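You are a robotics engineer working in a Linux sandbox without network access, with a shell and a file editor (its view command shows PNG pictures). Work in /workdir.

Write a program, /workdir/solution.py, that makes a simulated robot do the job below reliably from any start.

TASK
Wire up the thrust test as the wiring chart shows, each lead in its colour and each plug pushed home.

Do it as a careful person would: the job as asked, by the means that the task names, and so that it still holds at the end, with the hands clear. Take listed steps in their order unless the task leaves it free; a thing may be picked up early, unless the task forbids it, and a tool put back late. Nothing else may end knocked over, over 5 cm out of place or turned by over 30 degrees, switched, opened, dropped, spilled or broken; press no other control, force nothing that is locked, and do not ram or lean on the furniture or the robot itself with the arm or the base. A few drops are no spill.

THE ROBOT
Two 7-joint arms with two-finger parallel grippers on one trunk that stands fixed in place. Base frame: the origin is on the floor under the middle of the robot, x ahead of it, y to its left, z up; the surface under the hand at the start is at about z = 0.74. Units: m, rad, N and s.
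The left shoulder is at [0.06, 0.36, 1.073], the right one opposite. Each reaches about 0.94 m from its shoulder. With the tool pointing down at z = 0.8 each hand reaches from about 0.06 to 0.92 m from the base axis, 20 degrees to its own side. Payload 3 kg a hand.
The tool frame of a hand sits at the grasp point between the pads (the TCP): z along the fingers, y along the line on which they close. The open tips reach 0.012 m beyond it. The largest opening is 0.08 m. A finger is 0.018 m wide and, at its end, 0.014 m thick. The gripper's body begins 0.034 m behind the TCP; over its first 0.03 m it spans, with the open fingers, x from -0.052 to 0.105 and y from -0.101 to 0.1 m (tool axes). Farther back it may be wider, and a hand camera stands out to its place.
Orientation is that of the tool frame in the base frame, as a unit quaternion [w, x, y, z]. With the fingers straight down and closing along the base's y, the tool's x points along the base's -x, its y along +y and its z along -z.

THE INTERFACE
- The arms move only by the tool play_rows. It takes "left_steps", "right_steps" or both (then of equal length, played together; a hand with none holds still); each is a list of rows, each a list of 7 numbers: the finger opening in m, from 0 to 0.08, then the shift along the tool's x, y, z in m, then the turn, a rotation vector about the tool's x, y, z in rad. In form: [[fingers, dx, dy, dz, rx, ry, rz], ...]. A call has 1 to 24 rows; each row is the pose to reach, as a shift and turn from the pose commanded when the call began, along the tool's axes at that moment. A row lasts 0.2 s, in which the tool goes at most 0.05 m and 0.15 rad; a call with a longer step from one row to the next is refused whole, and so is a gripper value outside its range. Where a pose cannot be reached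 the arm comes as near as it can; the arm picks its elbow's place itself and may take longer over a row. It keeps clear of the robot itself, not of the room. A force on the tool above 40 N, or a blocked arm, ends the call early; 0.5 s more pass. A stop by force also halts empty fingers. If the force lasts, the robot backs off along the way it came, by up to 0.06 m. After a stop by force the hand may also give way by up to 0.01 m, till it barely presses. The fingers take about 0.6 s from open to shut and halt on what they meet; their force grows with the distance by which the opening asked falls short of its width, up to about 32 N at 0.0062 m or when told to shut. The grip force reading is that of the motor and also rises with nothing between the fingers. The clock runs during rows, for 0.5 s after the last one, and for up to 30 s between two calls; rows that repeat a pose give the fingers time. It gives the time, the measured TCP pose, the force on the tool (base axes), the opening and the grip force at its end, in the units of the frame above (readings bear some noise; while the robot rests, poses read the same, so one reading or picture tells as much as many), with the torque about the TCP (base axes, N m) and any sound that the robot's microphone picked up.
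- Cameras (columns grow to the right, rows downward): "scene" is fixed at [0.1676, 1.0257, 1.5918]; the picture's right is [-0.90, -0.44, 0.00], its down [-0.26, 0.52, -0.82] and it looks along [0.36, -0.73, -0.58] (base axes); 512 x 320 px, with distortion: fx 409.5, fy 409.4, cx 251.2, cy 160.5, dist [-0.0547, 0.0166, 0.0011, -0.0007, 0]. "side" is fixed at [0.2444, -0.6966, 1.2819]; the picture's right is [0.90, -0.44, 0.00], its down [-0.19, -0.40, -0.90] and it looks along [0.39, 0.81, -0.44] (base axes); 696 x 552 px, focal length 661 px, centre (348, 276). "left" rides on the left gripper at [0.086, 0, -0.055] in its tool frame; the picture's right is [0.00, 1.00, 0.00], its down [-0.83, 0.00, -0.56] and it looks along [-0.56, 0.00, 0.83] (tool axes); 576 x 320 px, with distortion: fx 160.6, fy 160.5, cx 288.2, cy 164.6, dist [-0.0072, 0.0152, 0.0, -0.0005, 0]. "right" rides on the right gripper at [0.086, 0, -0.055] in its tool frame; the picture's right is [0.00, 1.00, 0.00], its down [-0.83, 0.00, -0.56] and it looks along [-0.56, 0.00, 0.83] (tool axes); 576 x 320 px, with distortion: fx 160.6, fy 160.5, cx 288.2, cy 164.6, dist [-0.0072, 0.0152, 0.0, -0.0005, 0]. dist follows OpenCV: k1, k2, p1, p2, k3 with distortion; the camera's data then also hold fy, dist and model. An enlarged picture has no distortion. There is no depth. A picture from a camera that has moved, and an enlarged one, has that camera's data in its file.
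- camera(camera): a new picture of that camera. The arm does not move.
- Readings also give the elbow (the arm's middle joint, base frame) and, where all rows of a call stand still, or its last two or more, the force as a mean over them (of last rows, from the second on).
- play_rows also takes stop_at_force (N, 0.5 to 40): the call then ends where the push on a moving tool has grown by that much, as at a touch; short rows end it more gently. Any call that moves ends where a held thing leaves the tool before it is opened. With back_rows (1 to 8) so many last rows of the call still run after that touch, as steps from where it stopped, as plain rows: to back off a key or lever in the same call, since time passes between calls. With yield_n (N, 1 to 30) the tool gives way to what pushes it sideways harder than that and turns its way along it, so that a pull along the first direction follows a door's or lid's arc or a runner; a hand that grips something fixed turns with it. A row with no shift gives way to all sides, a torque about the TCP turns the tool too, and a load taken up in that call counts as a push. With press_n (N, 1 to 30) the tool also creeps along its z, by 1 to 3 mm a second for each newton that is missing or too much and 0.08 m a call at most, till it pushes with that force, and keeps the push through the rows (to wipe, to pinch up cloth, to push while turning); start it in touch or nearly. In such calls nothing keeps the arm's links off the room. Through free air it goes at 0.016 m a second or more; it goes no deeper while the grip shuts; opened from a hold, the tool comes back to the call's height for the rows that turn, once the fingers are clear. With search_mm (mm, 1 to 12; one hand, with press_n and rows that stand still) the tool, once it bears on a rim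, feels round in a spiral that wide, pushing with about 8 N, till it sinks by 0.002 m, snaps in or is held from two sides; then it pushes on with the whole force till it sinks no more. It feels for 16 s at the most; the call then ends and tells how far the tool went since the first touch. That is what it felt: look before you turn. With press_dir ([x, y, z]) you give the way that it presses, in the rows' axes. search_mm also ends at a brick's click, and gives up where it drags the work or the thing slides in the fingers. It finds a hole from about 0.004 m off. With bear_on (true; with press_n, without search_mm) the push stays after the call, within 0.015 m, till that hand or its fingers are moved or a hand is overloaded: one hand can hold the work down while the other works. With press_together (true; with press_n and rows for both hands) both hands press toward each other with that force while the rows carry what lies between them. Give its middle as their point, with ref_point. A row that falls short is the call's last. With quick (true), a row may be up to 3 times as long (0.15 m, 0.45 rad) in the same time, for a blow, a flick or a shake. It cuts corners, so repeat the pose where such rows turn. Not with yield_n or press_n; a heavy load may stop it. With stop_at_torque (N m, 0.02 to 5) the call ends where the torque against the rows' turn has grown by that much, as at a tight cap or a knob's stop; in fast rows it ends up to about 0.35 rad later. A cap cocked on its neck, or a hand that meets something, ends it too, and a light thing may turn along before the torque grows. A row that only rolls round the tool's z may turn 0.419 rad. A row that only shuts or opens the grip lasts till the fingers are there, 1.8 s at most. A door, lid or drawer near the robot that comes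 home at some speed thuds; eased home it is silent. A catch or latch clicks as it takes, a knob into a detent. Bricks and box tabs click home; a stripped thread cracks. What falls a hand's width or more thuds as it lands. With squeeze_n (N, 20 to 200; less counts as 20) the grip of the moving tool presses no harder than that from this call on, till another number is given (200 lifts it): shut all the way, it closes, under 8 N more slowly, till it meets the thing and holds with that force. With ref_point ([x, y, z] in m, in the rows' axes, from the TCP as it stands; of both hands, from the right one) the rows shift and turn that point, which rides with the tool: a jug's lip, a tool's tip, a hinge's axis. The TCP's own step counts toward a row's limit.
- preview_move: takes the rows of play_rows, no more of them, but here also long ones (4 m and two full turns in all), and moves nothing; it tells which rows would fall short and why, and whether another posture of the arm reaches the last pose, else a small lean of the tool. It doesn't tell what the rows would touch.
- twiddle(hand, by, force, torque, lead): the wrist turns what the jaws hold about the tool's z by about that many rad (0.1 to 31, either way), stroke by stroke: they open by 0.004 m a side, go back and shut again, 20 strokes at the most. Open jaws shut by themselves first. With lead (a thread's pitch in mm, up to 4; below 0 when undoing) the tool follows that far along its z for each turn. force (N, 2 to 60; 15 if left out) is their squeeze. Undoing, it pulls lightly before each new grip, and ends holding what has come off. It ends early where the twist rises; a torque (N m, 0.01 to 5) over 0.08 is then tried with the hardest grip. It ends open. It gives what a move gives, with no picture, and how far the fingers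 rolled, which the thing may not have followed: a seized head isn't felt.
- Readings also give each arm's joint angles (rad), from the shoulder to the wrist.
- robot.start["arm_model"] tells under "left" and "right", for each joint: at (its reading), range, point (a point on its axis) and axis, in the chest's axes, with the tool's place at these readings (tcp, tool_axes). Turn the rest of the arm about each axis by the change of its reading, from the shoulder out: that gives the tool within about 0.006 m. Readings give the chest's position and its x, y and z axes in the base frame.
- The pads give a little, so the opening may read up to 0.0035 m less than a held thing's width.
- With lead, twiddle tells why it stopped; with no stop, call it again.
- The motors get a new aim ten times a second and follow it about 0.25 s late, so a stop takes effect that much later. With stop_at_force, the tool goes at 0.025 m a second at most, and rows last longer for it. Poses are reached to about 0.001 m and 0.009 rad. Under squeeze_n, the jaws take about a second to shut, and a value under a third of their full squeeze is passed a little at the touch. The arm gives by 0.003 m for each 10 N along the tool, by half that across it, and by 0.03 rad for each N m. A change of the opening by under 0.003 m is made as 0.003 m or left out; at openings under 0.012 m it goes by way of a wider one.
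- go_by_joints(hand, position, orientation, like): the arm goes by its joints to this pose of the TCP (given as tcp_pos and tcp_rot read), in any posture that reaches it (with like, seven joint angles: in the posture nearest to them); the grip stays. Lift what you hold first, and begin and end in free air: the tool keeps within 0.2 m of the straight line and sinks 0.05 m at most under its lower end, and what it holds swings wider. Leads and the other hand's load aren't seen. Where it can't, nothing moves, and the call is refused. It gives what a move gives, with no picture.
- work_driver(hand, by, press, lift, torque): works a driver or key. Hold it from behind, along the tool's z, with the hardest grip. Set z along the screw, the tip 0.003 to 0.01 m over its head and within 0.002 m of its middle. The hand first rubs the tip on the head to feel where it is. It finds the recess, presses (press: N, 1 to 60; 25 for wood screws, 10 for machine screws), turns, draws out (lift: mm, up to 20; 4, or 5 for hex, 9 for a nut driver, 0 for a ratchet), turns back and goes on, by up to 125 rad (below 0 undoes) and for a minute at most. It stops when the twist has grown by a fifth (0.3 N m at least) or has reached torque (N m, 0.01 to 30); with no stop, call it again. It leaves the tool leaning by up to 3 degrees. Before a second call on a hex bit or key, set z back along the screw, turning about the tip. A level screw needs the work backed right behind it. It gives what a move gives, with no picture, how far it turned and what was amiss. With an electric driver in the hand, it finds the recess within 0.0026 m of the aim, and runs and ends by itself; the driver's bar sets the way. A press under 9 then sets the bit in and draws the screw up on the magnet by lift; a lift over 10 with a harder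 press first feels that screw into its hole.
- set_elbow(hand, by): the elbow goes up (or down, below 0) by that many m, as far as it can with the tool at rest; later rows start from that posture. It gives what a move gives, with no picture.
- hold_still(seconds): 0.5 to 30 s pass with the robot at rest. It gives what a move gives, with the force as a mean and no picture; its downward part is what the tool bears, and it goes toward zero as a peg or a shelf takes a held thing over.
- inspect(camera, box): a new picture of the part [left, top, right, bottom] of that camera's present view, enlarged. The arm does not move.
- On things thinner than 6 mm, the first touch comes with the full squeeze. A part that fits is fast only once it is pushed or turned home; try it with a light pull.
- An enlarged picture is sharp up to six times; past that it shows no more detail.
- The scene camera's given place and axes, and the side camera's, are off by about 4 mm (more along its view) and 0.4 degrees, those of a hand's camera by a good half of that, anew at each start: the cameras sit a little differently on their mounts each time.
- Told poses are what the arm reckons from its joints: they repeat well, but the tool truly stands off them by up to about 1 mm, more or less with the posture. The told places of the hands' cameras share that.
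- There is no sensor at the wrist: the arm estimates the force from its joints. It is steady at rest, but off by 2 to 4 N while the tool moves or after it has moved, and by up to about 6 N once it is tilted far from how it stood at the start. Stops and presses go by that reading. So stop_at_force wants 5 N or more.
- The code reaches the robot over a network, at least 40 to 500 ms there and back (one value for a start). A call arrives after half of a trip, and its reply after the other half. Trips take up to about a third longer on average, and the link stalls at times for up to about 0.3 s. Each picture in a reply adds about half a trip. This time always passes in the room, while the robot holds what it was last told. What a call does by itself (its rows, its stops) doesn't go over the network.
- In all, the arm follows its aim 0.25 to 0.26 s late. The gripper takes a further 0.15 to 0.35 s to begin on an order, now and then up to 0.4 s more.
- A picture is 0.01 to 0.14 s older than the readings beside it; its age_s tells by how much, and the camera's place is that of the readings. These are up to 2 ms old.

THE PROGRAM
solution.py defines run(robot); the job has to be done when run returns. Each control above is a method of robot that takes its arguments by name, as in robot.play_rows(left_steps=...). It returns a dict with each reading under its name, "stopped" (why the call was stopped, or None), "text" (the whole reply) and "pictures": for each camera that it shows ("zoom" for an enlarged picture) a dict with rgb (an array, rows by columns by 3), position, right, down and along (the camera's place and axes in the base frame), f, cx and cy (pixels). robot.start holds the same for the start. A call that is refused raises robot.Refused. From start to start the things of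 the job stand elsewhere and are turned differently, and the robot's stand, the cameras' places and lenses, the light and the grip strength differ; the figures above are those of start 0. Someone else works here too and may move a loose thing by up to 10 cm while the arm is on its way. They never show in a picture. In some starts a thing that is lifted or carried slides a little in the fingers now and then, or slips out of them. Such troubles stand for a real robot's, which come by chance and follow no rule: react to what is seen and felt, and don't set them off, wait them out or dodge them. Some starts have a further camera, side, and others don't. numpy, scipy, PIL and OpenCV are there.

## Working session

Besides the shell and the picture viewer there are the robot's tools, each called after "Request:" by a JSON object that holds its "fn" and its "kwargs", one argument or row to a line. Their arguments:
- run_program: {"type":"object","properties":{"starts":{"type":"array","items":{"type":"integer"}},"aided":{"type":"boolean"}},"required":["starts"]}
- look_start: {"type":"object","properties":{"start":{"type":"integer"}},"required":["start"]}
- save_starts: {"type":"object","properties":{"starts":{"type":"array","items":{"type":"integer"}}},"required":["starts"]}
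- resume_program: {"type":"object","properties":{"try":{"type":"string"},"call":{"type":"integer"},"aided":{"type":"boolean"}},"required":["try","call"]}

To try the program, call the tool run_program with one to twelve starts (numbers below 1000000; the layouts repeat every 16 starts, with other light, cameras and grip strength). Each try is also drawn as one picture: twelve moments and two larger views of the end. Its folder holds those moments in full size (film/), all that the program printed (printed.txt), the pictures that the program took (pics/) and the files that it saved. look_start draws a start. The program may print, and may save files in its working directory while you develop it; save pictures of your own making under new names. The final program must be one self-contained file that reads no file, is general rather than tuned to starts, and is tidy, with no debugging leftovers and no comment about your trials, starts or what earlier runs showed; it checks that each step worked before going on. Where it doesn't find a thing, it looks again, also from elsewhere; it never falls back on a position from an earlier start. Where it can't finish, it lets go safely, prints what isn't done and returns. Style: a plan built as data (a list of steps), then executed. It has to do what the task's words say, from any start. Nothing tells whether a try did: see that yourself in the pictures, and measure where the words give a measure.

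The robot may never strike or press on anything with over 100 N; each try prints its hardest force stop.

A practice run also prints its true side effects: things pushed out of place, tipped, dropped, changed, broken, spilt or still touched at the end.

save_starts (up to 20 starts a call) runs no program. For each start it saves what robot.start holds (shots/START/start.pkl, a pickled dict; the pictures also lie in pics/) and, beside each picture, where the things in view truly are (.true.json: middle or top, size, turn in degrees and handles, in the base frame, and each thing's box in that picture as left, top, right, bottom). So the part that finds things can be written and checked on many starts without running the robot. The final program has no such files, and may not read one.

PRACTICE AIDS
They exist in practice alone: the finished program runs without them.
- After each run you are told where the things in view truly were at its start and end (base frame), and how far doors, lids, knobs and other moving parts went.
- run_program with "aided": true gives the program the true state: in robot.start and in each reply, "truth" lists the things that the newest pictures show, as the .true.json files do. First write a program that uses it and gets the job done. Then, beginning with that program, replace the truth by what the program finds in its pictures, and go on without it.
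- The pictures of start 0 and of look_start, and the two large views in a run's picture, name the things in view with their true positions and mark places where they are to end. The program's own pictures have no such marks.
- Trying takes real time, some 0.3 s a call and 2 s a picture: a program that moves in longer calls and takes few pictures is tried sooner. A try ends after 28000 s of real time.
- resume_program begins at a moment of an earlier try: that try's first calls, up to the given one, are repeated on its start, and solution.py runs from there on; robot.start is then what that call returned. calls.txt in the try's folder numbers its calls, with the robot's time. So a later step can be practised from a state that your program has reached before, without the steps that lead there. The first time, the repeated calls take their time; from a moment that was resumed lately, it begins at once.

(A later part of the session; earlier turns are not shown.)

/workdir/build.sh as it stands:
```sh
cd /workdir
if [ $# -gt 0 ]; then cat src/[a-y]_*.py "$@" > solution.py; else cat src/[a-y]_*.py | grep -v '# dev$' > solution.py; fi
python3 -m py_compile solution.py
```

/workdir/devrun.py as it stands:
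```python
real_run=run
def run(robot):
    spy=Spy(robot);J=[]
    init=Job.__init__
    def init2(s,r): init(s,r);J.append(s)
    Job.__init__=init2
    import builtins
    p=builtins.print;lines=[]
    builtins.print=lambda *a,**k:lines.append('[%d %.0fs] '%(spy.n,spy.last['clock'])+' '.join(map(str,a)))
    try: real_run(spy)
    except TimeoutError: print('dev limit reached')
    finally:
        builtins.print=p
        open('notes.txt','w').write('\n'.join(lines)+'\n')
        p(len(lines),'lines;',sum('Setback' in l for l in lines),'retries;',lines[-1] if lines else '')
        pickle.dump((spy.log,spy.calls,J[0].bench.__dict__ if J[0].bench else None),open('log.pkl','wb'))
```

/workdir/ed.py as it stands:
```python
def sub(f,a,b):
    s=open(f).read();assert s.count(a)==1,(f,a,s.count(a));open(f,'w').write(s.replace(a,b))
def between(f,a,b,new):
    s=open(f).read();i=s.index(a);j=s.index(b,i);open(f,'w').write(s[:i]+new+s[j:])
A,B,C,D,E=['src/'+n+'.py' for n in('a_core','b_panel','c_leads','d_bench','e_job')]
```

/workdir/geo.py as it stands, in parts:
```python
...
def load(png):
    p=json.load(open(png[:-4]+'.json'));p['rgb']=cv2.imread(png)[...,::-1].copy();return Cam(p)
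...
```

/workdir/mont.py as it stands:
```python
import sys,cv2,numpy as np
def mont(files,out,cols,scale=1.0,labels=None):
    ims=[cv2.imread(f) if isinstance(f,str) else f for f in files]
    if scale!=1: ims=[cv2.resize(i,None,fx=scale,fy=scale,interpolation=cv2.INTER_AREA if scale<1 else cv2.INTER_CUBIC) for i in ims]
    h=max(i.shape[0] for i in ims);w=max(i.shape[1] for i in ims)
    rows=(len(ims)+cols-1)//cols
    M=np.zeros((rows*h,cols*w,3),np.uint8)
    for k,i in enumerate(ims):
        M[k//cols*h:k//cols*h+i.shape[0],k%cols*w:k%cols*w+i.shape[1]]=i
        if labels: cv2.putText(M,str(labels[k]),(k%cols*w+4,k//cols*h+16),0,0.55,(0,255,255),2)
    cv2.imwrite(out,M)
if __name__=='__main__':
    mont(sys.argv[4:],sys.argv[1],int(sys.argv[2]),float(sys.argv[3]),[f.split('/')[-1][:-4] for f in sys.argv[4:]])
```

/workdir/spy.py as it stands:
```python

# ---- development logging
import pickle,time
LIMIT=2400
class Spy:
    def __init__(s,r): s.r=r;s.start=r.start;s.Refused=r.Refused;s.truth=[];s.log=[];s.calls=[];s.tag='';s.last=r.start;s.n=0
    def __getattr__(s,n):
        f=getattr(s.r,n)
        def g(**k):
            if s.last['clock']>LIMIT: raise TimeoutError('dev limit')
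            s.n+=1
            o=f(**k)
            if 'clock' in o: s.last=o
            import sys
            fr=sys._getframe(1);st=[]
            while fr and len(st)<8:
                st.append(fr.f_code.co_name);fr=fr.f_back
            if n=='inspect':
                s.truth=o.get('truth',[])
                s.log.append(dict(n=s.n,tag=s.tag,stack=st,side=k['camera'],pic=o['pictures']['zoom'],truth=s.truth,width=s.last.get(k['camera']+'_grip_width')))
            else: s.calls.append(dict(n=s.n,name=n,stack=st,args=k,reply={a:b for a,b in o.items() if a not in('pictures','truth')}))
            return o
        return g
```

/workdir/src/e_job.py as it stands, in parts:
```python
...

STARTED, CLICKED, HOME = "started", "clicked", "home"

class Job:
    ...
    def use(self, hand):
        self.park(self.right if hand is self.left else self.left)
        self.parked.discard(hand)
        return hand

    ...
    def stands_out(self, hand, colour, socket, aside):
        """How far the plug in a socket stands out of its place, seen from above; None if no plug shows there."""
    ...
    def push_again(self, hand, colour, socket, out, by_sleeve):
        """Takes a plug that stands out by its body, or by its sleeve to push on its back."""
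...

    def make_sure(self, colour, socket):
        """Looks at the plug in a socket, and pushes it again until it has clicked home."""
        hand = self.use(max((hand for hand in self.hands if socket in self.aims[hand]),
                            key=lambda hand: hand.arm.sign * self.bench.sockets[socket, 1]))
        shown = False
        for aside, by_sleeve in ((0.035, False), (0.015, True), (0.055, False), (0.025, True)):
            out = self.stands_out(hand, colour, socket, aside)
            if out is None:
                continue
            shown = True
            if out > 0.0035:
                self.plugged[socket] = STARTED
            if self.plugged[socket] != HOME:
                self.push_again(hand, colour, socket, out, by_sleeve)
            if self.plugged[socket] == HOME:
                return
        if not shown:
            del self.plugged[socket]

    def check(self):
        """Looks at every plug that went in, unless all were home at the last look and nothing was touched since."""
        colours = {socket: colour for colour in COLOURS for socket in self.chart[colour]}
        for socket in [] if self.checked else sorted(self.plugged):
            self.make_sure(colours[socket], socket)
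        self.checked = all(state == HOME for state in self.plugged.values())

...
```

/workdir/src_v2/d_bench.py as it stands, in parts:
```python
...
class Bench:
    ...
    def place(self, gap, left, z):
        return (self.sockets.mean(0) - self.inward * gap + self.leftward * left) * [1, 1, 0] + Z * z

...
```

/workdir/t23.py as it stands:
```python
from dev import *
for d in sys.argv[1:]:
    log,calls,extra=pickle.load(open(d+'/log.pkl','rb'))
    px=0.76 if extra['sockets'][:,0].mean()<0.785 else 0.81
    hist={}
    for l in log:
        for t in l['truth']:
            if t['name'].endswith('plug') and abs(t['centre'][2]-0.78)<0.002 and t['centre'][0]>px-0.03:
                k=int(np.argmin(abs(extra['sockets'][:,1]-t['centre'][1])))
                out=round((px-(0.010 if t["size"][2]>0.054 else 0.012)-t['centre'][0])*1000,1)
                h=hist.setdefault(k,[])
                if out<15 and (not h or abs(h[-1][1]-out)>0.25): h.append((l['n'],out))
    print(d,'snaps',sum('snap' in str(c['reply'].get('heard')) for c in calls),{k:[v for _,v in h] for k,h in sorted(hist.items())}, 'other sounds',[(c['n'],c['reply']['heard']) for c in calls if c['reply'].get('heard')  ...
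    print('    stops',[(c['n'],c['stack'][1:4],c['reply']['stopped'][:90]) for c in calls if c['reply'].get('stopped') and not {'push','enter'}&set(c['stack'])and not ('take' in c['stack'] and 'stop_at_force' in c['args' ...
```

```bash
cd /workdir && cp -r src src_v3 && cat > /tmp/e1.py <<'EOF'
from ed import *
sub(E,'STARTED, CLICKED, HOME = "started", "clicked", "home"','STARTED, CLICKED, HOME = range(3)')
between(E,'    def make_sure(self, colour, socket):','    def check(self):','''    def make_sure(self, colour, socket):
        """Looks at the plug in a socket, and pushes it again until it has clicked and shows in its place."""
        hand = self.use(max((hand for hand in self.hands if socket in self.aims[hand]),
                            key=lambda hand: hand.arm.sign * self.bench.sockets[socket, 1]))
        by_sleeve, shown = [False, True, False, True], False
        for aside in (0.035, 0.015, 0.055, 0.025, 0.045):
            out = self.stands_out(hand, colour, socket, aside)
            if out is None:
                continue
            shown = True
            if out > 0.003:
                self.plugged[socket] = min(self.plugged[socket], CLICKED)
            elif self.plugged[socket] == HOME or out < 0.0015 and not by_sleeve:
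                self.plugged[socket] = HOME
                return
            if by_sleeve:
                self.push_again(hand, colour, socket, out, by_sleeve.pop(0))
        if not shown:
            del self.plugged[socket]

''')
EOF
python3 /tmp/e1.py 2>&1 || (cd /workdir && PYTHONPATH=. python3 /tmp/e1.py); grep -n "STARTED, CLICKED" src/e_job.py; sed -i 's/^LIMIT=2400/LIMIT=3600/' spy.py; bash build.sh spy.py devrun.py; nproc; free -g; df -h /workdir | tail -1; du -sh runs
```

```text
113:STARTED, CLICKED, HOME = range(3)
2
               total        used        free      shared  buff/cache   available
Mem:               3           0           3           0           0           3
Swap:              0           0           0
/dev/vda        252G  5.1G   77G   7% /
3.5G	runs
```

Request:
{"fn": "run_program", "kwargs": {
  "starts": [3,5,10,11,12,13,14,15,18,23,24,20],
  "aided": true
}}

```text
start 3: the program ran to its end; ended at 1151 s after 678 calls; force stops 0; side effects: none; picture: runs/015_start3/film.png
truly, at the start (base frame, m): black lead middle [0.651, 0.309, 0.743]; black plug middle [0.726, 0.371, 0.746], turned -65.0 degrees; black plug middle [0.747, 0.324, 0.746], turned -65.0 degrees; green lead middle [0.613, 0.226, 0.742]; green plug middle [0.71, 0.273, 0.746], turned -78.0 degrees; green plug middle [0.72, 0.222, 0.746], turned -78.0 degrees; red lead middle [0.671, 0.148, 0.743]; red plug middle [0.763, 0.179, 0.746], turned -87.0 degrees; red plug middle [0.766, 0.127, 0.746], turned -87.0 degrees; yellow lead middle [0.654, 0.075, 0.742]; yellow plug middle [0.754, 0.055, 0.746], turned -116.0 degrees; yellow plug middle [0.732, 0.008, 0.746], turned -116.0 degrees; white lead middle [0.637, -0.067, 0.742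]; white plug middle [0.751, -0.052, 0.746], turned -96.0 degrees; white plug middle [0.745, -0.104, 0.746], turned -96.0 degrees; blue lead middle [0.639, -0.196, 0.743]
truly, at the end (base frame, m): black lead middle [0.714, 0.262, 0.762]; black plug middle [0.799, 0.333, 0.78], turned -90.0 degrees; black plug middle [0.8, 0.209, 0.78], turned -90.0 degrees; green lead middle [0.726, -0.006, 0.768]; green plug middle [0.8, 0.123, 0.78], turned -90.0 degrees; green plug middle [0.8, -0.122, 0.78], turned -90.0 degrees; red lead middle [0.713, 0.319, 0.763]; red plug middle [0.8, 0.376, 0.78], turned -90.0 degrees; red plug middle [0.8, 0.252, 0.78], turned -90.0 degrees; yellow lead middle [0.719, 0.062, 0.761]; yellow plug middle [0.799, 0.166, 0.78], turned -90.0 degrees; yellow plug middle [0.8, -0.036, 0.78], turned -90.0 degrees; white lead middle [0.721, -0.106, 0.762]; white plug middle [0.797, 0.037, 0.78], turned -89.0 degrees; white plug middle [0.797, -0.248, 0.78], turned -91.0 degrees; blue lead middle [0.721, 0.011, 0.762]
128 lines; 0 retries; [678 1151s] All plugs are home.

start 5: the program ran to its end; ended at 1316 s after 705 calls; force stops 0; side effects: none; picture: runs/015_start5/film.png
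truly, at the start (base frame, m): black lead middle [0.573, 0.358, 0.743]; black plug middle [0.669, 0.372, 0.746], turned -97.0 degrees; black plug middle [0.663, 0.32, 0.746], turned -97.0 degrees; green lead middle [0.575, 0.211, 0.742]; green plug middle [0.67, 0.259, 0.746], turned -77.0 degrees; green plug middle [0.682, 0.208, 0.746], turned -77.0 degrees; red lead middle [0.657, 0.177, 0.744]; red plug middle [0.755, 0.197, 0.746], turned -104.0 degrees; red plug middle [0.742, 0.147, 0.746], turned -104.0 degrees; yellow lead middle [0.615, 0.001, 0.742]; yellow plug middle [0.706, 0.054, 0.746], turned -70.0 degrees; yellow plug middle [0.715, 0.004, 0.746], turned -74.0 degrees; white lead middle [0.621, -0.072, 0.742]; white plug middle [0.731, -0.04, 0.746], turned -84.0 degrees; white plug middle [0.735, -0.091, 0.746], turned -87.0 degrees; blue lead middle [0.607, -0.136, 0.744]
truly, at the end (base frame, m): black lead middle [0.713, 0.27, 0.76]; black plug middle [0.8, 0.333, 0.78], turned -90.0 degrees; black plug middle [0.8, 0.209, 0.78], turned -90.0 degrees; green lead middle [0.725, -0.005, 0.767]; green plug middle [0.799, 0.123, 0.78], turned -90.0 degrees; green plug middle [0.8, -0.122, 0.78], turned -90.0 degrees; red lead middle [0.714, 0.31, 0.764]; red plug middle [0.8, 0.376, 0.78], turned -90.0 degrees; red plug middle [0.8, 0.252, 0.78], turned -90.0 degrees; yellow lead middle [0.721, 0.062, 0.761]; yellow plug middle [0.8, 0.166, 0.78], turned -90.0 degrees; yellow plug middle [0.8, -0.036, 0.78], turned -90.0 degrees; white lead middle [0.722, -0.105, 0.764]; white plug middle [0.798, 0.037, 0.78], turned -90.0 degrees; white plug middle [0.798, -0.248, 0.78], turned -90.0 degrees; blue lead middle [0.719, 0.006, 0.762]
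131 lines; 1 retries; [705 1316s] All plugs are home.

start 10: the program ran to its end; ended at 1411 s after 861 calls; force stops 0; side effects: none; picture: runs/015_start10/film.png
truly, at the start (base frame, m): black lead middle [0.6, 0.328, 0.743]; black plug middle [0.678, 0.385, 0.746], turned -69.0 degrees; black plug middle [0.697, 0.337, 0.746], turned -69.0 degrees; green lead middle [0.514, 0.206, 0.742]; green plug middle [0.601, 0.269, 0.746], turned -68.0 degrees; green plug middle [0.62, 0.22, 0.746], turned -68.0 degrees; red lead middle [0.555, 0.116, 0.743]; red plug middle [0.644, 0.156, 0.746], turned -80.0 degrees; red plug middle [0.644, 0.129, 0.747], turned -60.0 degrees; yellow lead middle [0.623, 0.063, 0.745]; yellow plug middle [0.722, 0.059, 0.746], turned -104.0 degrees; yellow plug middle [0.711, 0.008, 0.746], turned -111.0 degrees; white lead middle [0.523, -0.062, 0.742]; white plug middle [0.639, -0.041, 0.746], turned -85.0 degrees; white plug middle [0.628, -0.056, 0.746], turned -77.0 degrees; blue lead middle [0.572, -0.129, 0.743]
truly, at the end (base frame, m): black lead middle [0.664, 0.263, 0.765]; black plug middle [0.75, 0.333, 0.78], turned -90.0 degrees; black plug middle [0.75, 0.209, 0.78], turned -90.0 degrees; green lead middle [0.675, -0.005, 0.768]; green plug middle [0.75, 0.123, 0.78], turned -90.0 degrees; green plug middle [0.749, -0.122, 0.78], turned -90.0 degrees; red lead middle [0.663, 0.304, 0.772]; red plug middle [0.75, 0.252, 0.78], turned 90.0 degrees; red plug middle [0.75, 0.376, 0.78], turned 90.0 degrees; yellow lead middle [0.67, 0.066, 0.765]; yellow plug middle [0.75, 0.166, 0.78], turned -90.0 degrees; yellow plug middle [0.75, -0.035, 0.78], turned -90.0 degrees; white lead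 middle [0.677, -0.112, 0.767]; white plug middle [0.748, -0.249, 0.78], turned 90.0 degrees; white plug middle [0.748, 0.037, 0.78], turned 91.0 degrees; blue lead middle [0.671, 0.01, 0.764]
155 lines; 2 retries; [861 1411s] All plugs are home.

start 11: the program ran to its end; ended at 1281 s after 733 calls; force stops 0; side effects: none; picture: runs/015_start11/film.png
truly, at the start (base frame, m): black lead middle [0.631, 0.443, 0.746]; black plug middle [0.719, 0.443, 0.748], turned 100.0 degrees; black plug middle [0.711, 0.397, 0.746], turned 54.0 degrees; green lead middle [0.613, 0.315, 0.742]; green plug middle [0.719, 0.298, 0.746], turned -111.0 degrees; green plug middle [0.699, 0.252, 0.746], turned -114.0 degrees; red lead middle [0.561, 0.175, 0.743]; red plug middle [0.658, 0.182, 0.746], turned -102.0 degrees; red plug middle [0.648, 0.131, 0.746], turned -102.0 degrees; yellow lead middle [0.568, 0.061, 0.742]; yellow plug middle [0.67, 0.052, 0.746], turned -110.0 degrees; yellow plug middle [0.652, 0.003, 0.746], turned -110.0 degrees; white lead middle [0.583, -0.081, 0.742]; white plug middle [0.69, -0.039, 0.746], turned -82.0 degrees; white plug middle [0.697, -0.091, 0.746], turned -82.0 degrees; blue lead middle [0.574, -0.195, 0.743]
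truly, at the end (base frame, m): black lead middle [0.664, 0.263, 0.763]; black plug middle [0.75, 0.333, 0.78], turned -90.0 degrees; black plug middle [0.75, 0.209, 0.78], turned -90.0 degrees; green lead middle [0.676, -0.005, 0.768]; green plug middle [0.75, 0.123, 0.78], turned -90.0 degrees; green plug middle [0.75, -0.122, 0.78], turned -90.0 degrees; red lead middle [0.663, 0.319, 0.763]; red plug middle [0.75, 0.376, 0.78], turned -90.0 degrees; red plug middle [0.75, 0.252, 0.78], turned -90.0 degrees; yellow lead middle [0.67, 0.063, 0.762]; yellow plug middle [0.75, 0.166, 0.78], turned -90.0 degrees; yellow plug middle [0.749, -0.036, 0.78], turned -90.0 degrees; white lead middle [0.672, -0.105, 0.764]; white plug middle [0.748, 0.037, 0.78], turned -90.0 degrees; white plug middle [0.748, -0.248, 0.78], turned -90.0 degrees; blue lead middle [0.67, 0.008, 0.763]
138 lines; 0 retries; [733 1281s] All plugs are home.

start 12: the program ran to its end; ended at 1237 s after 711 calls; force stops 0; side effects: none; picture: runs/015_start12/film.png
truly, at the start (base frame, m): black lead middle [0.631, 0.35, 0.743]; black plug middle [0.691, 0.426, 0.746], turned -53.0 degrees; black plug middle [0.722, 0.384, 0.746], turned -53.0 degrees; green lead middle [0.489, 0.149, 0.742]; green plug middle [0.586, 0.194, 0.746], turned -79.0 degrees; green plug middle [0.596, 0.143, 0.746], turned -79.0 degrees; red lead middle [0.606, 0.214, 0.747]; red plug middle [0.702, 0.209, 0.746], turned -111.0 degrees; red plug middle [0.684, 0.161, 0.746], turned -111.0 degrees; yellow lead middle [0.625, 0.018, 0.743]; yellow plug middle [0.72, 0.059, 0.746], turned -78.0 degrees; yellow plug middle [0.725, 0.009, 0.746], turned -82.0 degrees; white lead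 middle [0.584, -0.041, 0.742]; white plug middle [0.698, -0.047, 0.746], turned -104.0 degrees; white plug middle [0.685, -0.096, 0.746], turned -107.0 degrees; blue lead middle [0.57, -0.153, 0.743]
truly, at the end (base frame, m): black lead middle [0.665, 0.263, 0.761]; black plug middle [0.75, 0.333, 0.78], turned -90.0 degrees; black plug middle [0.75, 0.209, 0.78], turned -90.0 degrees; green lead middle [0.676, -0.006, 0.768]; green plug middle [0.75, 0.123, 0.78], turned -90.0 degrees; green plug middle [0.75, -0.122, 0.78], turned -90.0 degrees; red lead middle [0.665, 0.329, 0.765]; red plug middle [0.749, 0.376, 0.78], turned -90.0 degrees; red plug middle [0.75, 0.252, 0.78], turned -90.0 degrees; yellow lead middle [0.671, 0.062, 0.762]; yellow plug middle [0.75, 0.166, 0.78], turned -90.0 degrees; yellow plug middle [0.75, -0.036, 0.78], turned -90.0 degrees; white lead middle [0.673, -0.105, 0.763]; white plug middle [0.748, 0.037, 0.78], turned -90.0 degrees; white plug middle [0.748, -0.248, 0.78], turned -90.0 degrees; blue lead middle [0.671, 0.012, 0.762]
134 lines; 0 retries; [711 1237s] All plugs are home.

start 13: the program ran to its end; ended at 1169 s after 707 calls; force stops 1, the hardest at 40 N; side effects: none; picture: runs/015_start13/film.png
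truly, at the start (base frame, m): black lead middle [0.559, 0.425, 0.743]; black plug middle [0.631, 0.491, 0.746], turned -62.0 degrees; black plug middle [0.655, 0.445, 0.746], turned -62.0 degrees; green lead middle [0.542, 0.355, 0.742]; green plug middle [0.648, 0.365, 0.746], turned -99.0 degrees; green plug middle [0.64, 0.314, 0.746], turned -99.0 degrees; red lead middle [0.515, 0.261, 0.744]; red plug middle [0.613, 0.253, 0.747], turned -108.0 degrees; red plug middle [0.591, 0.203, 0.746], turned -112.0 degrees; yellow lead middle [0.623, 0.251, 0.742]; yellow plug middle [0.72, 0.222, 0.746], turned -123.0 degrees; yellow plug middle [0.694, 0.177, 0.746], turned -121.0 degrees; white lead middle [0.603, 0.031, 0.742]; white plug middle [0.714, 0.06, 0.746], turned -89.0 degrees; white plug middle [0.716, 0.008, 0.746], turned -89.0 degrees; blue lead middle [0.592, -0.109, 0.743]
truly, at the end (base frame, m): black lead middle [0.663, 0.368, 0.76]; black plug middle [0.75, 0.433, 0.78], turned -90.0 degrees; black plug middle [0.749, 0.309, 0.78], turned -90.0 degrees; green lead middle [0.675, 0.095, 0.767]; green plug middle [0.749, 0.223, 0.78], turned -90.0 degrees; green plug middle [0.748, -0.022, 0.78], turned -90.0 degrees; red lead middle [0.662, 0.411, 0.784]; red plug middle [0.749, 0.476, 0.78], turned 90.0 degrees; red plug middle [0.75, 0.352, 0.78], turned 90.0 degrees; yellow lead middle [0.67, 0.164, 0.762]; yellow plug middle [0.75, 0.266, 0.78], turned -90.0 degrees; yellow plug middle [0.75, 0.064, 0.78], turned -90.0 degrees; white lead middle [0.671, -0.005, 0.763]; white plug middle [0.748, 0.137, 0.78], turned -90.0 degrees; white plug middle [0.747, -0.148, 0.78], turned -90.0 degrees; blue lead middle [0.667, 0.104, 0.761]
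137 lines; 4 retries; [707 1169s] All plugs are home.

start 14: the program ran to its end; ended at 1369 s after 726 calls; force stops 0; side effects: none; picture: runs/015_start14/film.png
truly, at the start (base frame, m): black lead middle [0.568, 0.39, 0.743]; black plug middle [0.633, 0.462, 0.746], turned -57.0 degrees; black plug middle [0.661, 0.418, 0.746], turned -57.0 degrees; green lead middle [0.559, 0.275, 0.742]; green plug middle [0.644, 0.339, 0.746], turned -67.0 degrees; green plug middle [0.664, 0.291, 0.746], turned -67.0 degrees; red lead middle [0.591, 0.163, 0.743]; red plug middle [0.674, 0.215, 0.746], turned -74.0 degrees; red plug middle [0.688, 0.165, 0.746], turned -74.0 degrees; yellow lead middle [0.6, 0.068, 0.742]; yellow plug middle [0.699, 0.095, 0.746], turned -89.0 degrees; yellow plug middle [0.699, 0.043, 0.746], turned -89.0 degrees; white lead middle [0.592, -0.012, 0.742]; white plug middle [0.706, -0.001, 0.746], turned -98.0 degrees; white plug middle [0.699, -0.053, 0.746], turned -98.0 degrees; blue lead middle [0.568, -0.124, 0.743]
truly, at the end (base frame, m): black lead middle [0.664, 0.314, 0.762]; black plug middle [0.749, 0.384, 0.78], turned -90.0 degrees; black plug middle [0.75, 0.26, 0.78], turned -90.0 degrees; green lead middle [0.676, 0.045, 0.768]; green plug middle [0.75, 0.173, 0.78], turned -90.0 degrees; green plug middle [0.75, -0.071, 0.78], turned -90.0 degrees; red lead middle [0.662, 0.368, 0.762]; red plug middle [0.749, 0.426, 0.78], turned -90.0 degrees; red plug middle [0.749, 0.303, 0.78], turned -90.0 degrees; yellow lead middle [0.669, 0.113, 0.761]; yellow plug middle [0.749, 0.216, 0.78], turned -90.0 degrees; yellow plug middle [0.749, 0.015, 0.78], turned -90.0 degrees; white lead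 middle [0.671, -0.055, 0.763]; white plug middle [0.748, 0.087, 0.78], turned -89.0 degrees; white plug middle [0.747, -0.198, 0.78], turned -90.0 degrees; blue lead middle [0.667, 0.054, 0.762]
134 lines; 0 retries; [726 1369s] All plugs are home.

start 15: the program ran to its end; ended at 1234 s after 690 calls; force stops 0; side effects: none; picture: runs/015_start15/film.png
truly, at the start (base frame, m): black lead middle [0.639, 0.312, 0.743]; black plug middle [0.723, 0.36, 0.746], turned -75.0 degrees; black plug middle [0.736, 0.31, 0.746], turned -75.0 degrees; green lead middle [0.571, 0.251, 0.742]; green plug middle [0.677, 0.264, 0.746], turned -97.0 degrees; green plug middle [0.671, 0.213, 0.746], turned -97.0 degrees; red lead middle [0.67, 0.118, 0.743]; red plug middle [0.758, 0.159, 0.746], turned -81.0 degrees; red plug middle [0.767, 0.107, 0.746], turned -81.0 degrees; yellow lead middle [0.57, 0.011, 0.742]; yellow plug middle [0.667, 0.045, 0.746], turned -86.0 degrees; yellow plug middle [0.671, -0.007, 0.746], turned -86.0 degrees; white lead middle [0.628, -0.101, 0.742]; white plug middle [0.734, -0.058, 0.746], turned -81.0 degrees; white plug middle [0.742, -0.11, 0.746], turned -81.0 degrees; blue lead middle [0.662, -0.159, 0.744]
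truly, at the end (base frame, m): black lead middle [0.713, 0.267, 0.761]; black plug middle [0.8, 0.333, 0.78], turned -90.0 degrees; black plug middle [0.799, 0.209, 0.78], turned -90.0 degrees; green lead middle [0.725, -0.005, 0.769]; green plug middle [0.799, 0.123, 0.78], turned -90.0 degrees; green plug middle [0.8, -0.122, 0.78], turned -90.0 degrees; red lead middle [0.712, 0.319, 0.766]; red plug middle [0.8, 0.376, 0.78], turned -90.0 degrees; red plug middle [0.8, 0.252, 0.78], turned -90.0 degrees; yellow lead middle [0.719, 0.063, 0.761]; yellow plug middle [0.8, 0.166, 0.78], turned -90.0 degrees; yellow plug middle [0.799, -0.036, 0.78], turned -90.0 degrees; white lead middle [0.722, -0.105, 0.761]; white plug middle [0.798, 0.037, 0.78], turned -90.0 degrees; white plug middle [0.798, -0.248, 0.78], turned -91.0 degrees; blue lead middle [0.718, 0.002, 0.765]
135 lines; 2 retries; [690 1234s] All plugs are home.

start 18: the program ran to its end; ended at 1161 s after 690 calls; force stops 1, the hardest at 53 N; side effects: none; picture: runs/015_start18/film.png
truly, at the start (base frame, m): black lead middle [0.643, 0.389, 0.743]; black plug middle [0.713, 0.456, 0.746], turned -61.0 degrees; black plug middle [0.739, 0.41, 0.746], turned -64.0 degrees; green lead middle [0.655, 0.342, 0.745]; green plug middle [0.764, 0.326, 0.746], turned -109.0 degrees; green plug middle [0.74, 0.283, 0.746], turned -109.0 degrees; red lead middle [0.598, 0.192, 0.743]; red plug middle [0.685, 0.233, 0.746], turned -80.0 degrees; red plug middle [0.694, 0.182, 0.746], turned -80.0 degrees; yellow lead middle [0.612, 0.079, 0.742]; yellow plug middle [0.703, 0.124, 0.746], turned -79.0 degrees; yellow plug middle [0.714, 0.073, 0.746], turned -79.0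 degrees; white lead middle [0.63, -0.024, 0.742]; white plug middle [0.73, 0.03, 0.746], turned -75.0 degrees; white plug middle [0.744, -0.02, 0.746], turned -75.0 degrees; blue lead middle [0.621, -0.101, 0.743]
truly, at the end (base frame, m): black lead middle [0.718, 0.299, 0.768]; black plug middle [0.8, 0.383, 0.78], turned -89.0 degrees; black plug middle [0.799, 0.259, 0.78], turned -90.0 degrees; green lead middle [0.769, 0.077, 0.78]; green plug middle [0.8, 0.173, 0.78], turned 91.0 degrees; green plug middle [0.8, -0.071, 0.78], turned 89.0 degrees; red lead middle [0.712, 0.368, 0.764]; red plug middle [0.8, 0.426, 0.78], turned -90.0 degrees; red plug middle [0.8, 0.302, 0.78], turned -90.0 degrees; yellow lead middle [0.72, 0.112, 0.762]; yellow plug middle [0.8, 0.216, 0.78], turned -90.0 degrees; yellow plug middle [0.8, 0.014, 0.78], turned -90.0 degrees; white lead middle [0.722, -0.056, 0.762]; white plug middle [0.798, 0.087, 0.78], turned -90.0 degrees; white plug middle [0.798, -0.198, 0.78], turned -91.0 degrees; blue lead middle [0.717, 0.054, 0.762]
128 lines; 1 retries; [690 1162s] All plugs are home.

start 23: the program ran to its end; ended at 1095 s after 631 calls; force stops 0; side effects: none; picture: runs/015_start23/film.png
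truly, at the start (base frame, m): black lead middle [0.541, 0.426, 0.743]; black plug middle [0.635, 0.404, 0.746], turned -118.0 degrees; black plug middle [0.611, 0.358, 0.746], turned -118.0 degrees; green lead middle [0.59, 0.309, 0.742]; green plug middle [0.697, 0.345, 0.746], turned -82.0 degrees; green plug middle [0.689, 0.3, 0.746], turned -82.0 degrees; red lead middle [0.606, 0.24, 0.743]; red plug middle [0.704, 0.244, 0.746], turned -100.0 degrees; red plug middle [0.692, 0.195, 0.746], turned -105.0 degrees; yellow lead middle [0.542, 0.088, 0.742]; yellow plug middle [0.642, 0.107, 0.746], turned -94.0 degrees; yellow plug middle [0.638, 0.055, 0.746], turned -94.0 degrees; white lead middle [0.615, -0.045, 0.742]; white plug middle [0.711, 0.019, 0.746], turned -70.0 degrees; white plug middle [0.729, -0.03, 0.746], turned -70.0 degrees; blue lead middle [0.604, -0.134, 0.743]
truly, at the end (base frame, m): black lead middle [0.663, 0.317, 0.761]; black plug middle [0.75, 0.383, 0.78], turned -90.0 degrees; black plug middle [0.75, 0.259, 0.78], turned -90.0 degrees; green lead middle [0.675, 0.045, 0.767]; green plug middle [0.75, 0.173, 0.78], turned -90.0 degrees; green plug middle [0.749, -0.072, 0.78], turned -90.0 degrees; red lead middle [0.663, 0.368, 0.762]; red plug middle [0.749, 0.426, 0.78], turned -90.0 degrees; red plug middle [0.75, 0.302, 0.78], turned -90.0 degrees; yellow lead middle [0.671, 0.112, 0.761]; yellow plug middle [0.75, 0.216, 0.78], turned -90.0 degrees; yellow plug middle [0.75, 0.014, 0.78], turned -90.0 degrees; white lead middle [0.672, -0.056, 0.761]; white plug middle [0.747, 0.087, 0.78], turned -89.0 degrees; white plug middle [0.748, -0.199, 0.78], turned -90.0 degrees; blue lead middle [0.668, 0.054, 0.761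]
120 lines; 0 retries; [631 1095s] All plugs are home.

start 24: the program did not end by itself; ended at 1004 s after 508 calls; force stops 0; side effects: rig black lead a is still touched; picture: runs/015_start24/film.png
truly, at the start (base frame, m): black lead middle [0.622, 0.429, 0.743]; black plug middle [0.718, 0.414, 0.746], turned -114.0 degrees; black plug middle [0.697, 0.367, 0.746], turned -114.0 degrees; green lead middle [0.518, 0.295, 0.742]; green plug middle [0.624, 0.287, 0.746], turned -108.0 degrees; green plug middle [0.608, 0.238, 0.746], turned -108.0 degrees; red lead middle [0.551, 0.152, 0.743]; red plug middle [0.645, 0.176, 0.746], turned -91.0 degrees; red plug middle [0.644, 0.124, 0.746], turned -91.0 degrees; yellow lead middle [0.617, 0.034, 0.742]; yellow plug middle [0.707, 0.081, 0.746], turned -77.0 degrees; yellow plug middle [0.719, 0.03, 0.746], turned -77.0 degrees; white lead middle [0.547, -0.07, 0.742]; white plug middle [0.661, -0.054, 0.746], turned -96.0 degrees; white plug middle [0.656, -0.106, 0.746], turned -96.0 degrees; blue lead middle [0.557, -0.156, 0.743]
truly, at the end (base frame, m): black lead middle [0.612, 0.231, 0.79]; black plug middle [0.606, 0.308, 0.799], turned -75.0 degrees; black plug middle [0.75, 0.209, 0.78], turned -90.0 degrees; green lead middle [0.49, 0.264, 0.742]; green plug middle [0.608, 0.286, 0.747], turned -88.0 degrees; green plug middle [0.576, 0.22, 0.747], turned -91.0 degrees; red lead middle [0.49, 0.158, 0.743]; red plug middle [0.583, 0.181, 0.747], turned -95.0 degrees; red plug middle [0.583, 0.123, 0.747], turned -91.0 degrees; yellow lead middle [0.67, 0.062, 0.763]; yellow plug middle [0.75, 0.166, 0.78], turned -90.0 degrees; yellow plug middle [0.75,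 -0.036, 0.78], turned -90.0 degrees; white lead middle [0.672, -0.105, 0.764]; white plug middle [0.748, 0.037, 0.78], turned -89.0 degrees; white plug middle [0.748, -0.249, 0.78], turned -90.0 degrees; blue lead middle [0.669, 0.008, 0.764]

start 20: the program ran to its end; ended at 1359 s after 795 calls; force stops 0; side effects: none; picture: runs/015_start20/film.png
truly, at the start (base frame, m): black lead middle [0.629, 0.33, 0.743]; black plug middle [0.724, 0.35, 0.746], turned -94.0 degrees; black plug middle [0.72, 0.298, 0.746], turned -94.0 degrees; green lead middle [0.597, 0.189, 0.742]; green plug middle [0.688, 0.245, 0.746], turned -73.0 degrees; green plug middle [0.704, 0.195, 0.746], turned -73.0 degrees; red lead middle [0.664, 0.104, 0.743]; red plug middle [0.761, 0.112, 0.746], turned -101.0 degrees; red plug middle [0.751, 0.061, 0.746], turned -101.0 degrees; yellow lead middle [0.641, -0.009, 0.742]; yellow plug middle [0.742, 0.007, 0.746], turned -96.0 degrees; yellow plug middle [0.736, -0.045, 0.746], turned -96.0 degrees; white lead middle [0.627, -0.122, 0.743]; white plug middle [0.735, -0.087, 0.746], turned -81.0 degrees; white plug middle [0.741, -0.132, 0.746], turned -92.0 degrees; blue lead middle [0.611, -0.142, 0.745]
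truly, at the end (base frame, m): black lead middle [0.713, 0.217, 0.761]; black plug middle [0.798, 0.283, 0.78], turned -90.0 degrees; black plug middle [0.8, 0.16, 0.78], turned -90.0 degrees; green lead middle [0.725, -0.055, 0.765]; green plug middle [0.8, 0.073, 0.78], turned -90.0 degrees; green plug middle [0.799, -0.171, 0.78], turned -90.0 degrees; red lead middle [0.713, 0.269, 0.762]; red plug middle [0.8, 0.326, 0.78], turned -90.0 degrees; red plug middle [0.799, 0.203, 0.78], turned -90.0 degrees; yellow lead middle [0.721, 0.014, 0.761]; yellow plug middle [0.8, 0.116, 0.78], turned -90.0 degrees; yellow plug middle [0.8, -0.085, 0.78], turned -90.0 degrees; white lead middle [0.726, -0.147, 0.761]; white plug middle [0.798, -0.013, 0.78], turned -89.0 degrees; white plug middle [0.798, -0.298, 0.78], turned -91.0 degrees; blue lead middle [0.748, -0.047, 0.761]
146 lines; 3 retries; [795 1359s] All plugs are home.
```

```bash
cd /workdir; ls -la runs/015_start24 | head -20; tail -5 runs/015_start24/printed.txt; tail -5 runs/015_start24/calls.txt; grep -h Setback runs/015_*/notes.txt /dev/null | cut -c1-120; for d in runs/015_*; do echo $d $(grep -c Setback $d/notes.txt 2>/dev/null); done
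```

```text
total 1884
drwxr-xr-x  4 agent agent    4096 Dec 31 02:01 .
drwxr-xr-x 48 agent agent    4096 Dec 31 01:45 ..
-rw-r--r--  1 agent agent   10911 Jan  1  1970 calls.txt
drwxr-xr-x  2 agent agent    4096 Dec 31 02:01 film
-rw-r--r--  1 agent agent 1805463 Jan  1  1970 film.png
drwxr-xr-x  2 agent agent   12288 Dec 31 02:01 pics
-rw-r--r--  1 agent agent       0 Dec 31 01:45 printed.txt
-rw-r--r--  1 agent agent   83384 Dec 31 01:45 solution.py
504 991.4 s play_rows
505 994.2 s play_rows
506 996.7 s play_rows
507 1003.4 s play_rows
508 1003.7 s inspect
[387 614s] Setback: the white lead is not plugged in yet.
[449 729s] Setback: the hand met something on its way down to the yellow lead.
[341 572s] Setback: the hand met something on its way down to the yellow lead.
[355 594s] Setback: the hand met something on its way down to the yellow lead.
[369 611s] Setback: the hand met something on its way down to the yellow lead.
[383 628s] Setback: the hand met something on its way down to the yellow lead.
[180 283s] Setback: the hand met something on its way down to the grey lead.
[233 374s] Setback: the hand met something on its way down to the grey lead.
[69 77s] Setback: the white and the grey lead were not told apart.
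[419 729s] Setback: the hand met something on its way down to the blue lead.
[429 743s] Setback: the hand met something on its way down to the blue lead.
[544 951s] Setback: the blue lead is not plugged in yet.
[465 898s] Setback: the fingers closed to 0.0 mm at the black lead.
runs/015_start10 2
runs/015_start11 0
runs/015_start12 0
runs/015_start13 4
runs/015_start14 0
runs/015_start15 2
runs/015_start18 1
runs/015_start20 3
runs/015_start23 0
runs/015_start24
runs/015_start3 0
runs/015_start5 1
```

```bash
cd /workdir && python3 t23.py $(ls -d runs/015_* | grep -v start24) 2>&1 | cut -c1-420
```

```text
runs/015_start10 snaps 14 {0: [0.0], 1: [0.0], 2: [0.0], 3: [0.0], 4: [0.0], 5: [2.0, 0.0], 7: [0.0], 8: [0.0], 10: [1.0], 12: [0.0]} other sounds []
    stops []
runs/015_start11 snaps 14 {0: [0.0], 1: [0.0], 2: [0.0], 3: [0.0], 4: [0.0], 5: [0.0], 7: [0.0], 8: [1.0], 10: [0.0], 12: [0.0]} other sounds []
    stops []
runs/015_start12 snaps 14 {0: [1.0], 1: [0.0], 2: [0.0], 3: [0.0], 4: [0.0], 5: [0.0], 7: [0.0], 8: [0.0], 10: [0.0], 12: [0.0]} other sounds []
    stops []
runs/015_start13 snaps 14 {0: [1.0], 1: [0.0], 2: [0.0], 3: [1.0], 4: [0.0], 5: [1.0], 7: [0.0], 8: [0.0], 10: [2.0], 12: [1.0]} other sounds []
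    stops []
runs/015_start14 snaps 14 {0: [1.0], 1: [1.0], 2: [1.0], 3: [0.0], 4: [1.0], 5: [1.0, 0.0], 7: [0.0], 8: [1.0], 10: [0.0], 12: [1.0]} other sounds []
    stops []
runs/015_start15 snaps 14 {0: [0.0], 1: [0.0], 2: [0.0], 3: [1.0], 4: [0.0], 5: [1.0], 7: [0.0], 8: [1.0], 10: [0.0], 12: [0.0]} other sounds []
    stops [(438, ['go', 'lay_down', 'rearrange'], 'stopped in row 2 (right hand): the force on the tool changed by as much as was asked; the ')]
runs/015_start18 snaps 14 {0: [0.0], 1: [0.0], 2: [0.0], 3: [0.0, 1.0], 4: [0.0], 5: [0.0], 7: [0.0], 8: [0.0], 10: [0.0], 12: [0.0]} other sounds []
    stops [(538, ['go', 'carry', 'rearrange'], 'stopped in row 8 (left hand): the force on the tool passed its limit at 53 N (the readings')]
runs/015_start20 snaps 14 {0: [0.0], 1: [2.0], 2: [1.0], 3: [0.0], 4: [0.0], 5: [0.0], 7: [0.0], 8: [0.0], 10: [1.0], 12: [0.0]} other sounds []
    stops []
runs/015_start23 snaps 14 {0: [1.0], 1: [0.0], 2: [0.0], 3: [0.0], 4: [0.0], 5: [0.0], 7: [1.0], 8: [0.0], 10: [1.0], 12: [0.0]} other sounds []
    stops []
runs/015_start3 snaps 14 {0: [0.0], 1: [1.0], 2: [0.0], 3: [0.0], 4: [1.0], 5: [0.0], 7: [1.0], 8: [0.0], 10: [0.0], 12: [1.0]} other sounds []
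    stops []
runs/015_start5 snaps 14 {0: [0.0], 1: [0.0], 2: [0.0], 3: [4.0, 0.0], 4: [0.0], 5: [1.0], 7: [0.0], 8: [0.0], 10: [0.0], 12: [0.0]} other sounds []
    stops []
```

```bash
cd /workdir && grep -A4 -E "green -> 10" runs/015_start13/notes.txt | cut -c1-140; grep -A5 -E "black -> 1:" runs/015_start20/notes.txt | cut -c1-140; grep seat runs/015_start13/notes.txt | cut -c1-60 | tail -14; cat > t26.py <<'EOF'
from dev import *
import re
# last push of each socket against true depth
for d in sys.argv[1:]:
    log,calls,extra=pickle.load(open(d+'/log.pkl','rb'))
    px=0.76 if extra['sockets'][:,0].mean()<0.785 else 0.81
    last={}
    for l in log:
        for t in l['truth']:
            if t['name'].endswith('plug') and abs(t['centre'][2]-0.78)<0.002 and t['centre'][0]>px-0.03:
                k=int(np.argmin(abs(extra['sockets'][:,1]-t['centre'][1])))
                last[k]=round((px-(0.010 if t["size"][2]>0.054 else 0.012)-t['centre'][0])*1000,1)
    cur=None;P={}
    for line in open(d+'/notes.txt'):
        m=re.search(r'\] (\w+) -> (\d+):',line)
        if m: cur=int(m.group(2))
        m=re.search(r'push ([-\d.]+) \[\s*([-\d]+)\..*\] (snap)? (True|False)',line)
        if m: P.setdefault(cur,[]).append(f"{m.group(1)}/{m.group(2)}{'*' if m.group(3) else ''}{'S' if m.group(4)=='True' else ''}")
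    for k in sorted(last):
        print(d[-7:],k,last[k],' '.join(P.get(k,[])))
EOF
python3 t26.py $(ls -d runs/015_* | grep -v start24) > /tmp/p.txt; awk '$3>0.5' /tmp/p.txt; echo; awk '$3<0.5' /tmp/p.txt | shuf -n 25 --random-source=/tmp/p.txt
```

```text
[588 1011s] green -> 10: gap 0.160 left 0.173 yaw -6 z 0.746 clutter 0.0
[593 1018s]    close 0.81
[599 1030s]    lean 21.8 hold [-15.9   0.   15.3] fingers 7.3
[602 1040s]    touch 5.1 [-2.  2.  1.] 
[603 1042s]    push 1.1 [-13.   6.   4.] snap False
[598 1041s] black -> 1: gap 0.165 left 0.361 yaw 76 z 0.746 clutter 0.0
[603 1048s]    close 0.74
[608 1063s]    lean 19.0 hold [-15.9   0.   14.7] fingers 6.6
[611 1073s]    touch 7.1 [-1. -1. -1.] 
[612 1076s]    push 2.7 [-19.  -0.   3.] snap False
[621 1086s] red -> 0: gap 0.163 left 0.130 yaw -4 z 0.746 clutter 0.0
[653 1125s]    seat red out 0.6 share 0.88 [0.88, 0.88, 0.28
[657 1128s]    seat black out -1.3 share 0.78 [0.78, 0.47, 0
[661 1130s]    seat red out -0.8 share 0.91 [0.91, 0.72, 0.1
[665 1132s]    seat black out -0.3 share 1.00 [1.0, 0.88, 0.
[669 1136s]    seat yellow out -0.5 share 0.62 [0.62, 0.5, 0
[673 1138s]    seat green out 0.5 share 0.78 [0.78, 0.78, 0.
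[677 1141s]    seat blue out -0.5 share 0.72 [0.72, 0.69, 0.
[681 1143s]    seat pale out -0.8 share 0.88 [0.88, 0.66, 0.
[685 1146s]    seat yellow out 0.2 share 0.75 [0.62, 0.75, 0
[689 1149s]    seat blue out 1.1 share 0.75 [0.75, 0.75, 0.2
[694 1157s]    seat green out 1.5 share 0.50 [0.44, 0.5, 0.2
[698 1160s]    seat pale out -0.3 share 0.78 [0.78, 0.69, 0.
[702 1162s]    seat pale out 0.2 share 0.72 [0.72, 0.59, 0.2
[706 1166s]    seat pale out -0.9 share 0.75 [0.75, 0.66, 0.
start10 10 1.0 1.2/-10*
start11 8 1.0 2.0/-15*
start12 0 1.0 0.4/-10*
start13 0 1.0 1.3/-14*
start13 3 1.0 2.3/-16*
start13 5 1.0 0.3/-11*
start13 10 2.0 1.1/-13*
start13 12 1.0 0.6/-10*
start14 0 1.0 0.8/-12*
start14 1 1.0 1.2/-13*
start14 2 1.0 1.2/-14*
start14 4 1.0 1.6/-14*
start14 8 1.0 0.5/-12*
start14 12 1.0 1.3/-9*
start15 3 1.0 1.4/-8*
start15 5 1.0 2.0/-10*
start15 8 1.0 1.1/-15*
start18 3 1.0 3.2/-16 -3.3/-31*
start20 1 2.0 2.7/-19*
start20 2 1.0 0.8/-10*
start20 10 1.0 1.1/-13*
start23 0 1.0 1.3/-16*
start23 7 1.0 1.1/-10*
start23 10 1.0 0.6/-11*
_start3 1 1.0 6.1/-2S -1.4/-22*
_start3 4 1.0 2.8/-17*
_start3 7 1.0 0.7/-9*
_start3 12 1.0 6.0/-1S -1.6/-24*
_start5 5 1.0 0.8/-12* 4.6/2S -1.2/-18*

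_start3 3 0.0 5.7/1S -0.3/-24*
start12 7 0.0 2.9/-14 -3.0/-29*
start15 12 0.0 1.3/-10 -1.9/-31*
start11 10 0.0 1.2/-8*
start14 5 0.0 4.5/-2S 0.1/-27 4.2/-2S 1.3/-32 2.7/-2S 2.5/-36 2.3/-16 -2.4/-35 3.0/-15 -0.4/-37
_start5 7 0.0 0.0/-10*
start12 2 0.0 3.9/-17 -5.5/-24*
_start3 10 0.0 1.7/-11 -4.3/-25*
start13 8 0.0 3.2/-19 -1.3/-6*S 3.2/-18
start12 10 0.0 5.8/-5S -1.4/-23*
start13 7 0.0 0.9/-15 -1.2/-20*
_start5 0 0.0 2.9/-14 -4.7/-26*
start20 5 0.0 0.4/-13*
start10 3 0.0 4.6/-2S -0.6/-22*
start18 0 0.0 1.9/-18*
start20 7 0.0 6.8/-1S 1.5/-30*
start11 3 0.0 1.3/-11 -2.1/-30*
start12 5 0.0 0.6/-8 -1.6/-20*
start18 1 0.0 1.7/-16*
_start3 2 0.0 3.5/-17 -7.1/-21*
start14 7 0.0 2.6/-20 -2.8/-35*
_start3 8 0.0 0.6/-9*
start18 8 0.0 5.4/-1S -0.3/-28*
_start5 3 0.0 4.1/-0S 0.3/-23 4.6/1S -1.4/-24
start12 4 0.0 3.4/-15 -6.0/-21*
```

```bash
cd /workdir && sed -n '/yellow ->/,/blue ->/p' runs/015_start13/notes.txt | cut -c1-170 | head -40; echo; sed -n '/grey ->/,/white ->/p' runs/015_start15/notes.txt | cut -c1-170 | head -40; cat t24.py
```

```text
[291 489s] yellow -> 4: gap 0.142 left 0.088 yaw 5 z 0.746 clutter 99.0
[291 489s] yellow -> 8: gap 0.161 left 0.060 yaw 13 z 0.747 clutter 524.25
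[291 489s]    rearrange behind -0.012 clutter 0 cost 0.17 by [ 0.042  0.032 -0.007] turn -8 -> gap 0.100 left 0.121 yaw 0
[296 496s]    close 0.70
[310 517s] yellow -> 4: gap 0.101 left 0.121 yaw -4 z 0.745 clutter 0.0
[315 522s]    close 0.80
[320 531s]    lean 22.2 hold [-16.1   0.   14.7] fingers 7.7
[323 541s]    touch 6.3 [-1. -1. -1.] 
[324 544s]    push 4.2 [-2. -1. -2.]  True
[325 547s]    push 0.1 [-28.  -1.   4.] snap False
[334 558s] yellow -> 8: gap 0.158 left 0.037 yaw -30 z 0.746 clutter 279.0
[334 558s]    rearrange behind -0.012 clutter 0 cost 0.17 by [ 0.019 -0.112 -0.004] turn 46 -> gap 0.140 left -0.081 yaw 0
[339 567s]    close 0.49
[341 572s] Setback: the hand met something on its way down to the yellow lead.
[348 582s] yellow -> 8: gap 0.159 left 0.032 yaw -56 z 0.745 clutter 366.75
[348 582s]    rearrange behind -0.012 clutter 0 cost 0.19 by [ 0.004 -0.083 -0.002] turn 86 -> gap 0.160 left -0.061 yaw 0
[353 590s]    close 0.64
[355 594s] Setback: the hand met something on its way down to the yellow lead.
[362 600s] yellow -> 8: gap 0.160 left 0.030 yaw -69 z 0.746 clutter 355.5
[362 600s]    rearrange behind -0.012 clutter 0 cost 0.79 by [ 0.007 -0.08  -0.005] turn 107 -> gap 0.160 left -0.061 yaw 0
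[367 607s]    close 0.51
[369 611s] Setback: the hand met something on its way down to the yellow lead.
[376 618s] yellow -> 8: gap 0.161 left 0.029 yaw -72 z 0.747 clutter 357.75
[376 618s]    rearrange behind -0.012 clutter 0 cost 0.79 by [ 0.009 -0.079 -0.008] turn 112 -> gap 0.160 left -0.061 yaw 0
[381 624s]    close 0.54
[383 628s] Setback: the hand met something on its way down to the yellow lead.
[390 636s] yellow -> 8: gap 0.160 left 0.029 yaw -72 z 0.747 clutter 369.0
[390 636s]    rearrange behind 0.074 clutter 0 cost 1.07 by [-0.061  0.073 -0.004] turn 20 -> gap 0.198 left 0.112 yaw -52
[405 664s] yellow -> 8: gap 0.237 left 0.127 yaw -105 z 0.746 clutter 0.0
[410 672s]    close 0.74
[416 692s]    lean 24.6 hold [-15.8   0.   15.5] fingers 7.3
[419 702s]    touch 10.2 [ 1.  1. -2.] 
[420 705s]    push 3.2 [-19.   3.   3.]  False
[421 708s]    push -1.3 [-6.  2.  2.] snap True
[428 716s]    seat yellow out 0.0 share 0.66 [0.66, 0.56, 0.16, 0.19, 0.12]
[433 726s]    push 3.2 [-18.   4.   6.]  False
[440 734s]    seat yellow out 0.4 share 0.69 [0.59, 0.69, 0.19, 0.22, 0.12]
[446 740s] blue -> 6: gap 0.172 left -0.200 yaw -3 z 0.746 clutter 0.0

[173 268s] grey -> 11: gap 0.181 left -0.268 yaw -5 z 0.743 clutter 191.25
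[173 268s]    rearrange behind 0.027 clutter 30 cost 0.70 by [ 0.081 -0.024 -0.005] turn 8 -> gap 0.100 left -0.290 yaw 0
[178 278s]    close 0.50
[180 283s] Setback: the hand met something on its way down to the grey lead.
[187 293s]    pale [1.19 0.63 1.19 0.51] 0.96
[187 293s] grey -> 11: gap 0.181 left -0.270 yaw -7 z 0.743 clutter 213.75
[187 293s]    rearrange behind 0.050 clutter 0 cost 1.23 by [-0.027 -0.059 -0.007] turn 61 -> gap 0.226 left -0.282 yaw 53
[202 320s]    pale [1.15 1.15 0.65 0.63] 0.96
[202 320s] grey -> 13: gap 0.184 left -0.354 yaw 11 z 0.746 clutter 0.0
[207 328s]    close 0.68
[212 337s]    lean 22.2 hold [-15.5   0.   16.3] fingers 9.1
[215 347s]    touch 3.2 [ 1. -2.  1.] 
[216 349s]    push 1.2 [-13.  -1.   4.]  False
[217 352s]    push -2.7 [-31.  -3.   8.] snap False
[226 363s]    pale [1.18 1.18 0.62] 0.96
[226 363s] grey -> 11: gap 0.191 left -0.270 yaw 62 z 0.744 clutter 308.25
[226 363s]    rearrange behind -0.012 clutter 4 cost 0.29 by [ 0.057  0.009 -0.003] turn -96 -> gap 0.140 left -0.250 yaw 0
[231 370s]    close 0.51
[233 374s] Setback: the hand met something on its way down to the grey lead.
[240 383s]    pale [1.11 1.18 0.61] 0.96
[240 383s] grey -> 11: gap 0.193 left -0.270 yaw 61 z 0.746 clutter 328.5
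[240 383s]    rearrange behind -0.012 clutter 9 cost 0.98 by [ 0.059  0.01  -0.003] turn -95 -> gap 0.140 left -0.250 yaw 0
[245 391s]    close 0.55
[259 415s]    pale [0.55 1.18 1.18] 0.96
[259 415s] grey -> 11: gap 0.134 left -0.241 yaw 5 z 0.749 clutter 0.0
[264 421s]    close 0.79
[269 434s]    lean 38.8 hold [-13.5   0.   16.2] fingers 5.6
[272 443s]    touch 12.3 [-0. -1.  0.] 
[273 454s]    search [ 3.4 -0.6  1. ] [-1. -1.  1.]  True
[274 456s]    push 0.5 [-13.  -1.   3.] snap False
[283 468s] white -> 7: gap 0.170 left -0.102 yaw -2 z 0.746 clutter 0.0
# run call ... : the middle survey picture before that call, and the last picture before it
from dev import *
ims=[];lab=[];cache={}
for a in sys.argv[1:]:
    d,n=a.split(':');n=int(n)
    if d not in cache: cache={d:pickle.load(open('runs/'+d+'/log.pkl','rb'))[0]}
    log=cache[d]
    L=[l for l in log if 'survey' in l['stack']][1::3]
    l=[l for l in L if l['n']<=n][-1];ims.append(l['pic']['rgb'][::-1,::-1]);lab.append('%s %d'%(d,l['n']))
    l=[l for l in log if l['n']<=n][-1];ims.append(l['pic']['rgb'][::-1,::-1]);lab.append('%d %s'%(l['n'],l['stack'][2]))
show(ims,4,0.8,lab)
```

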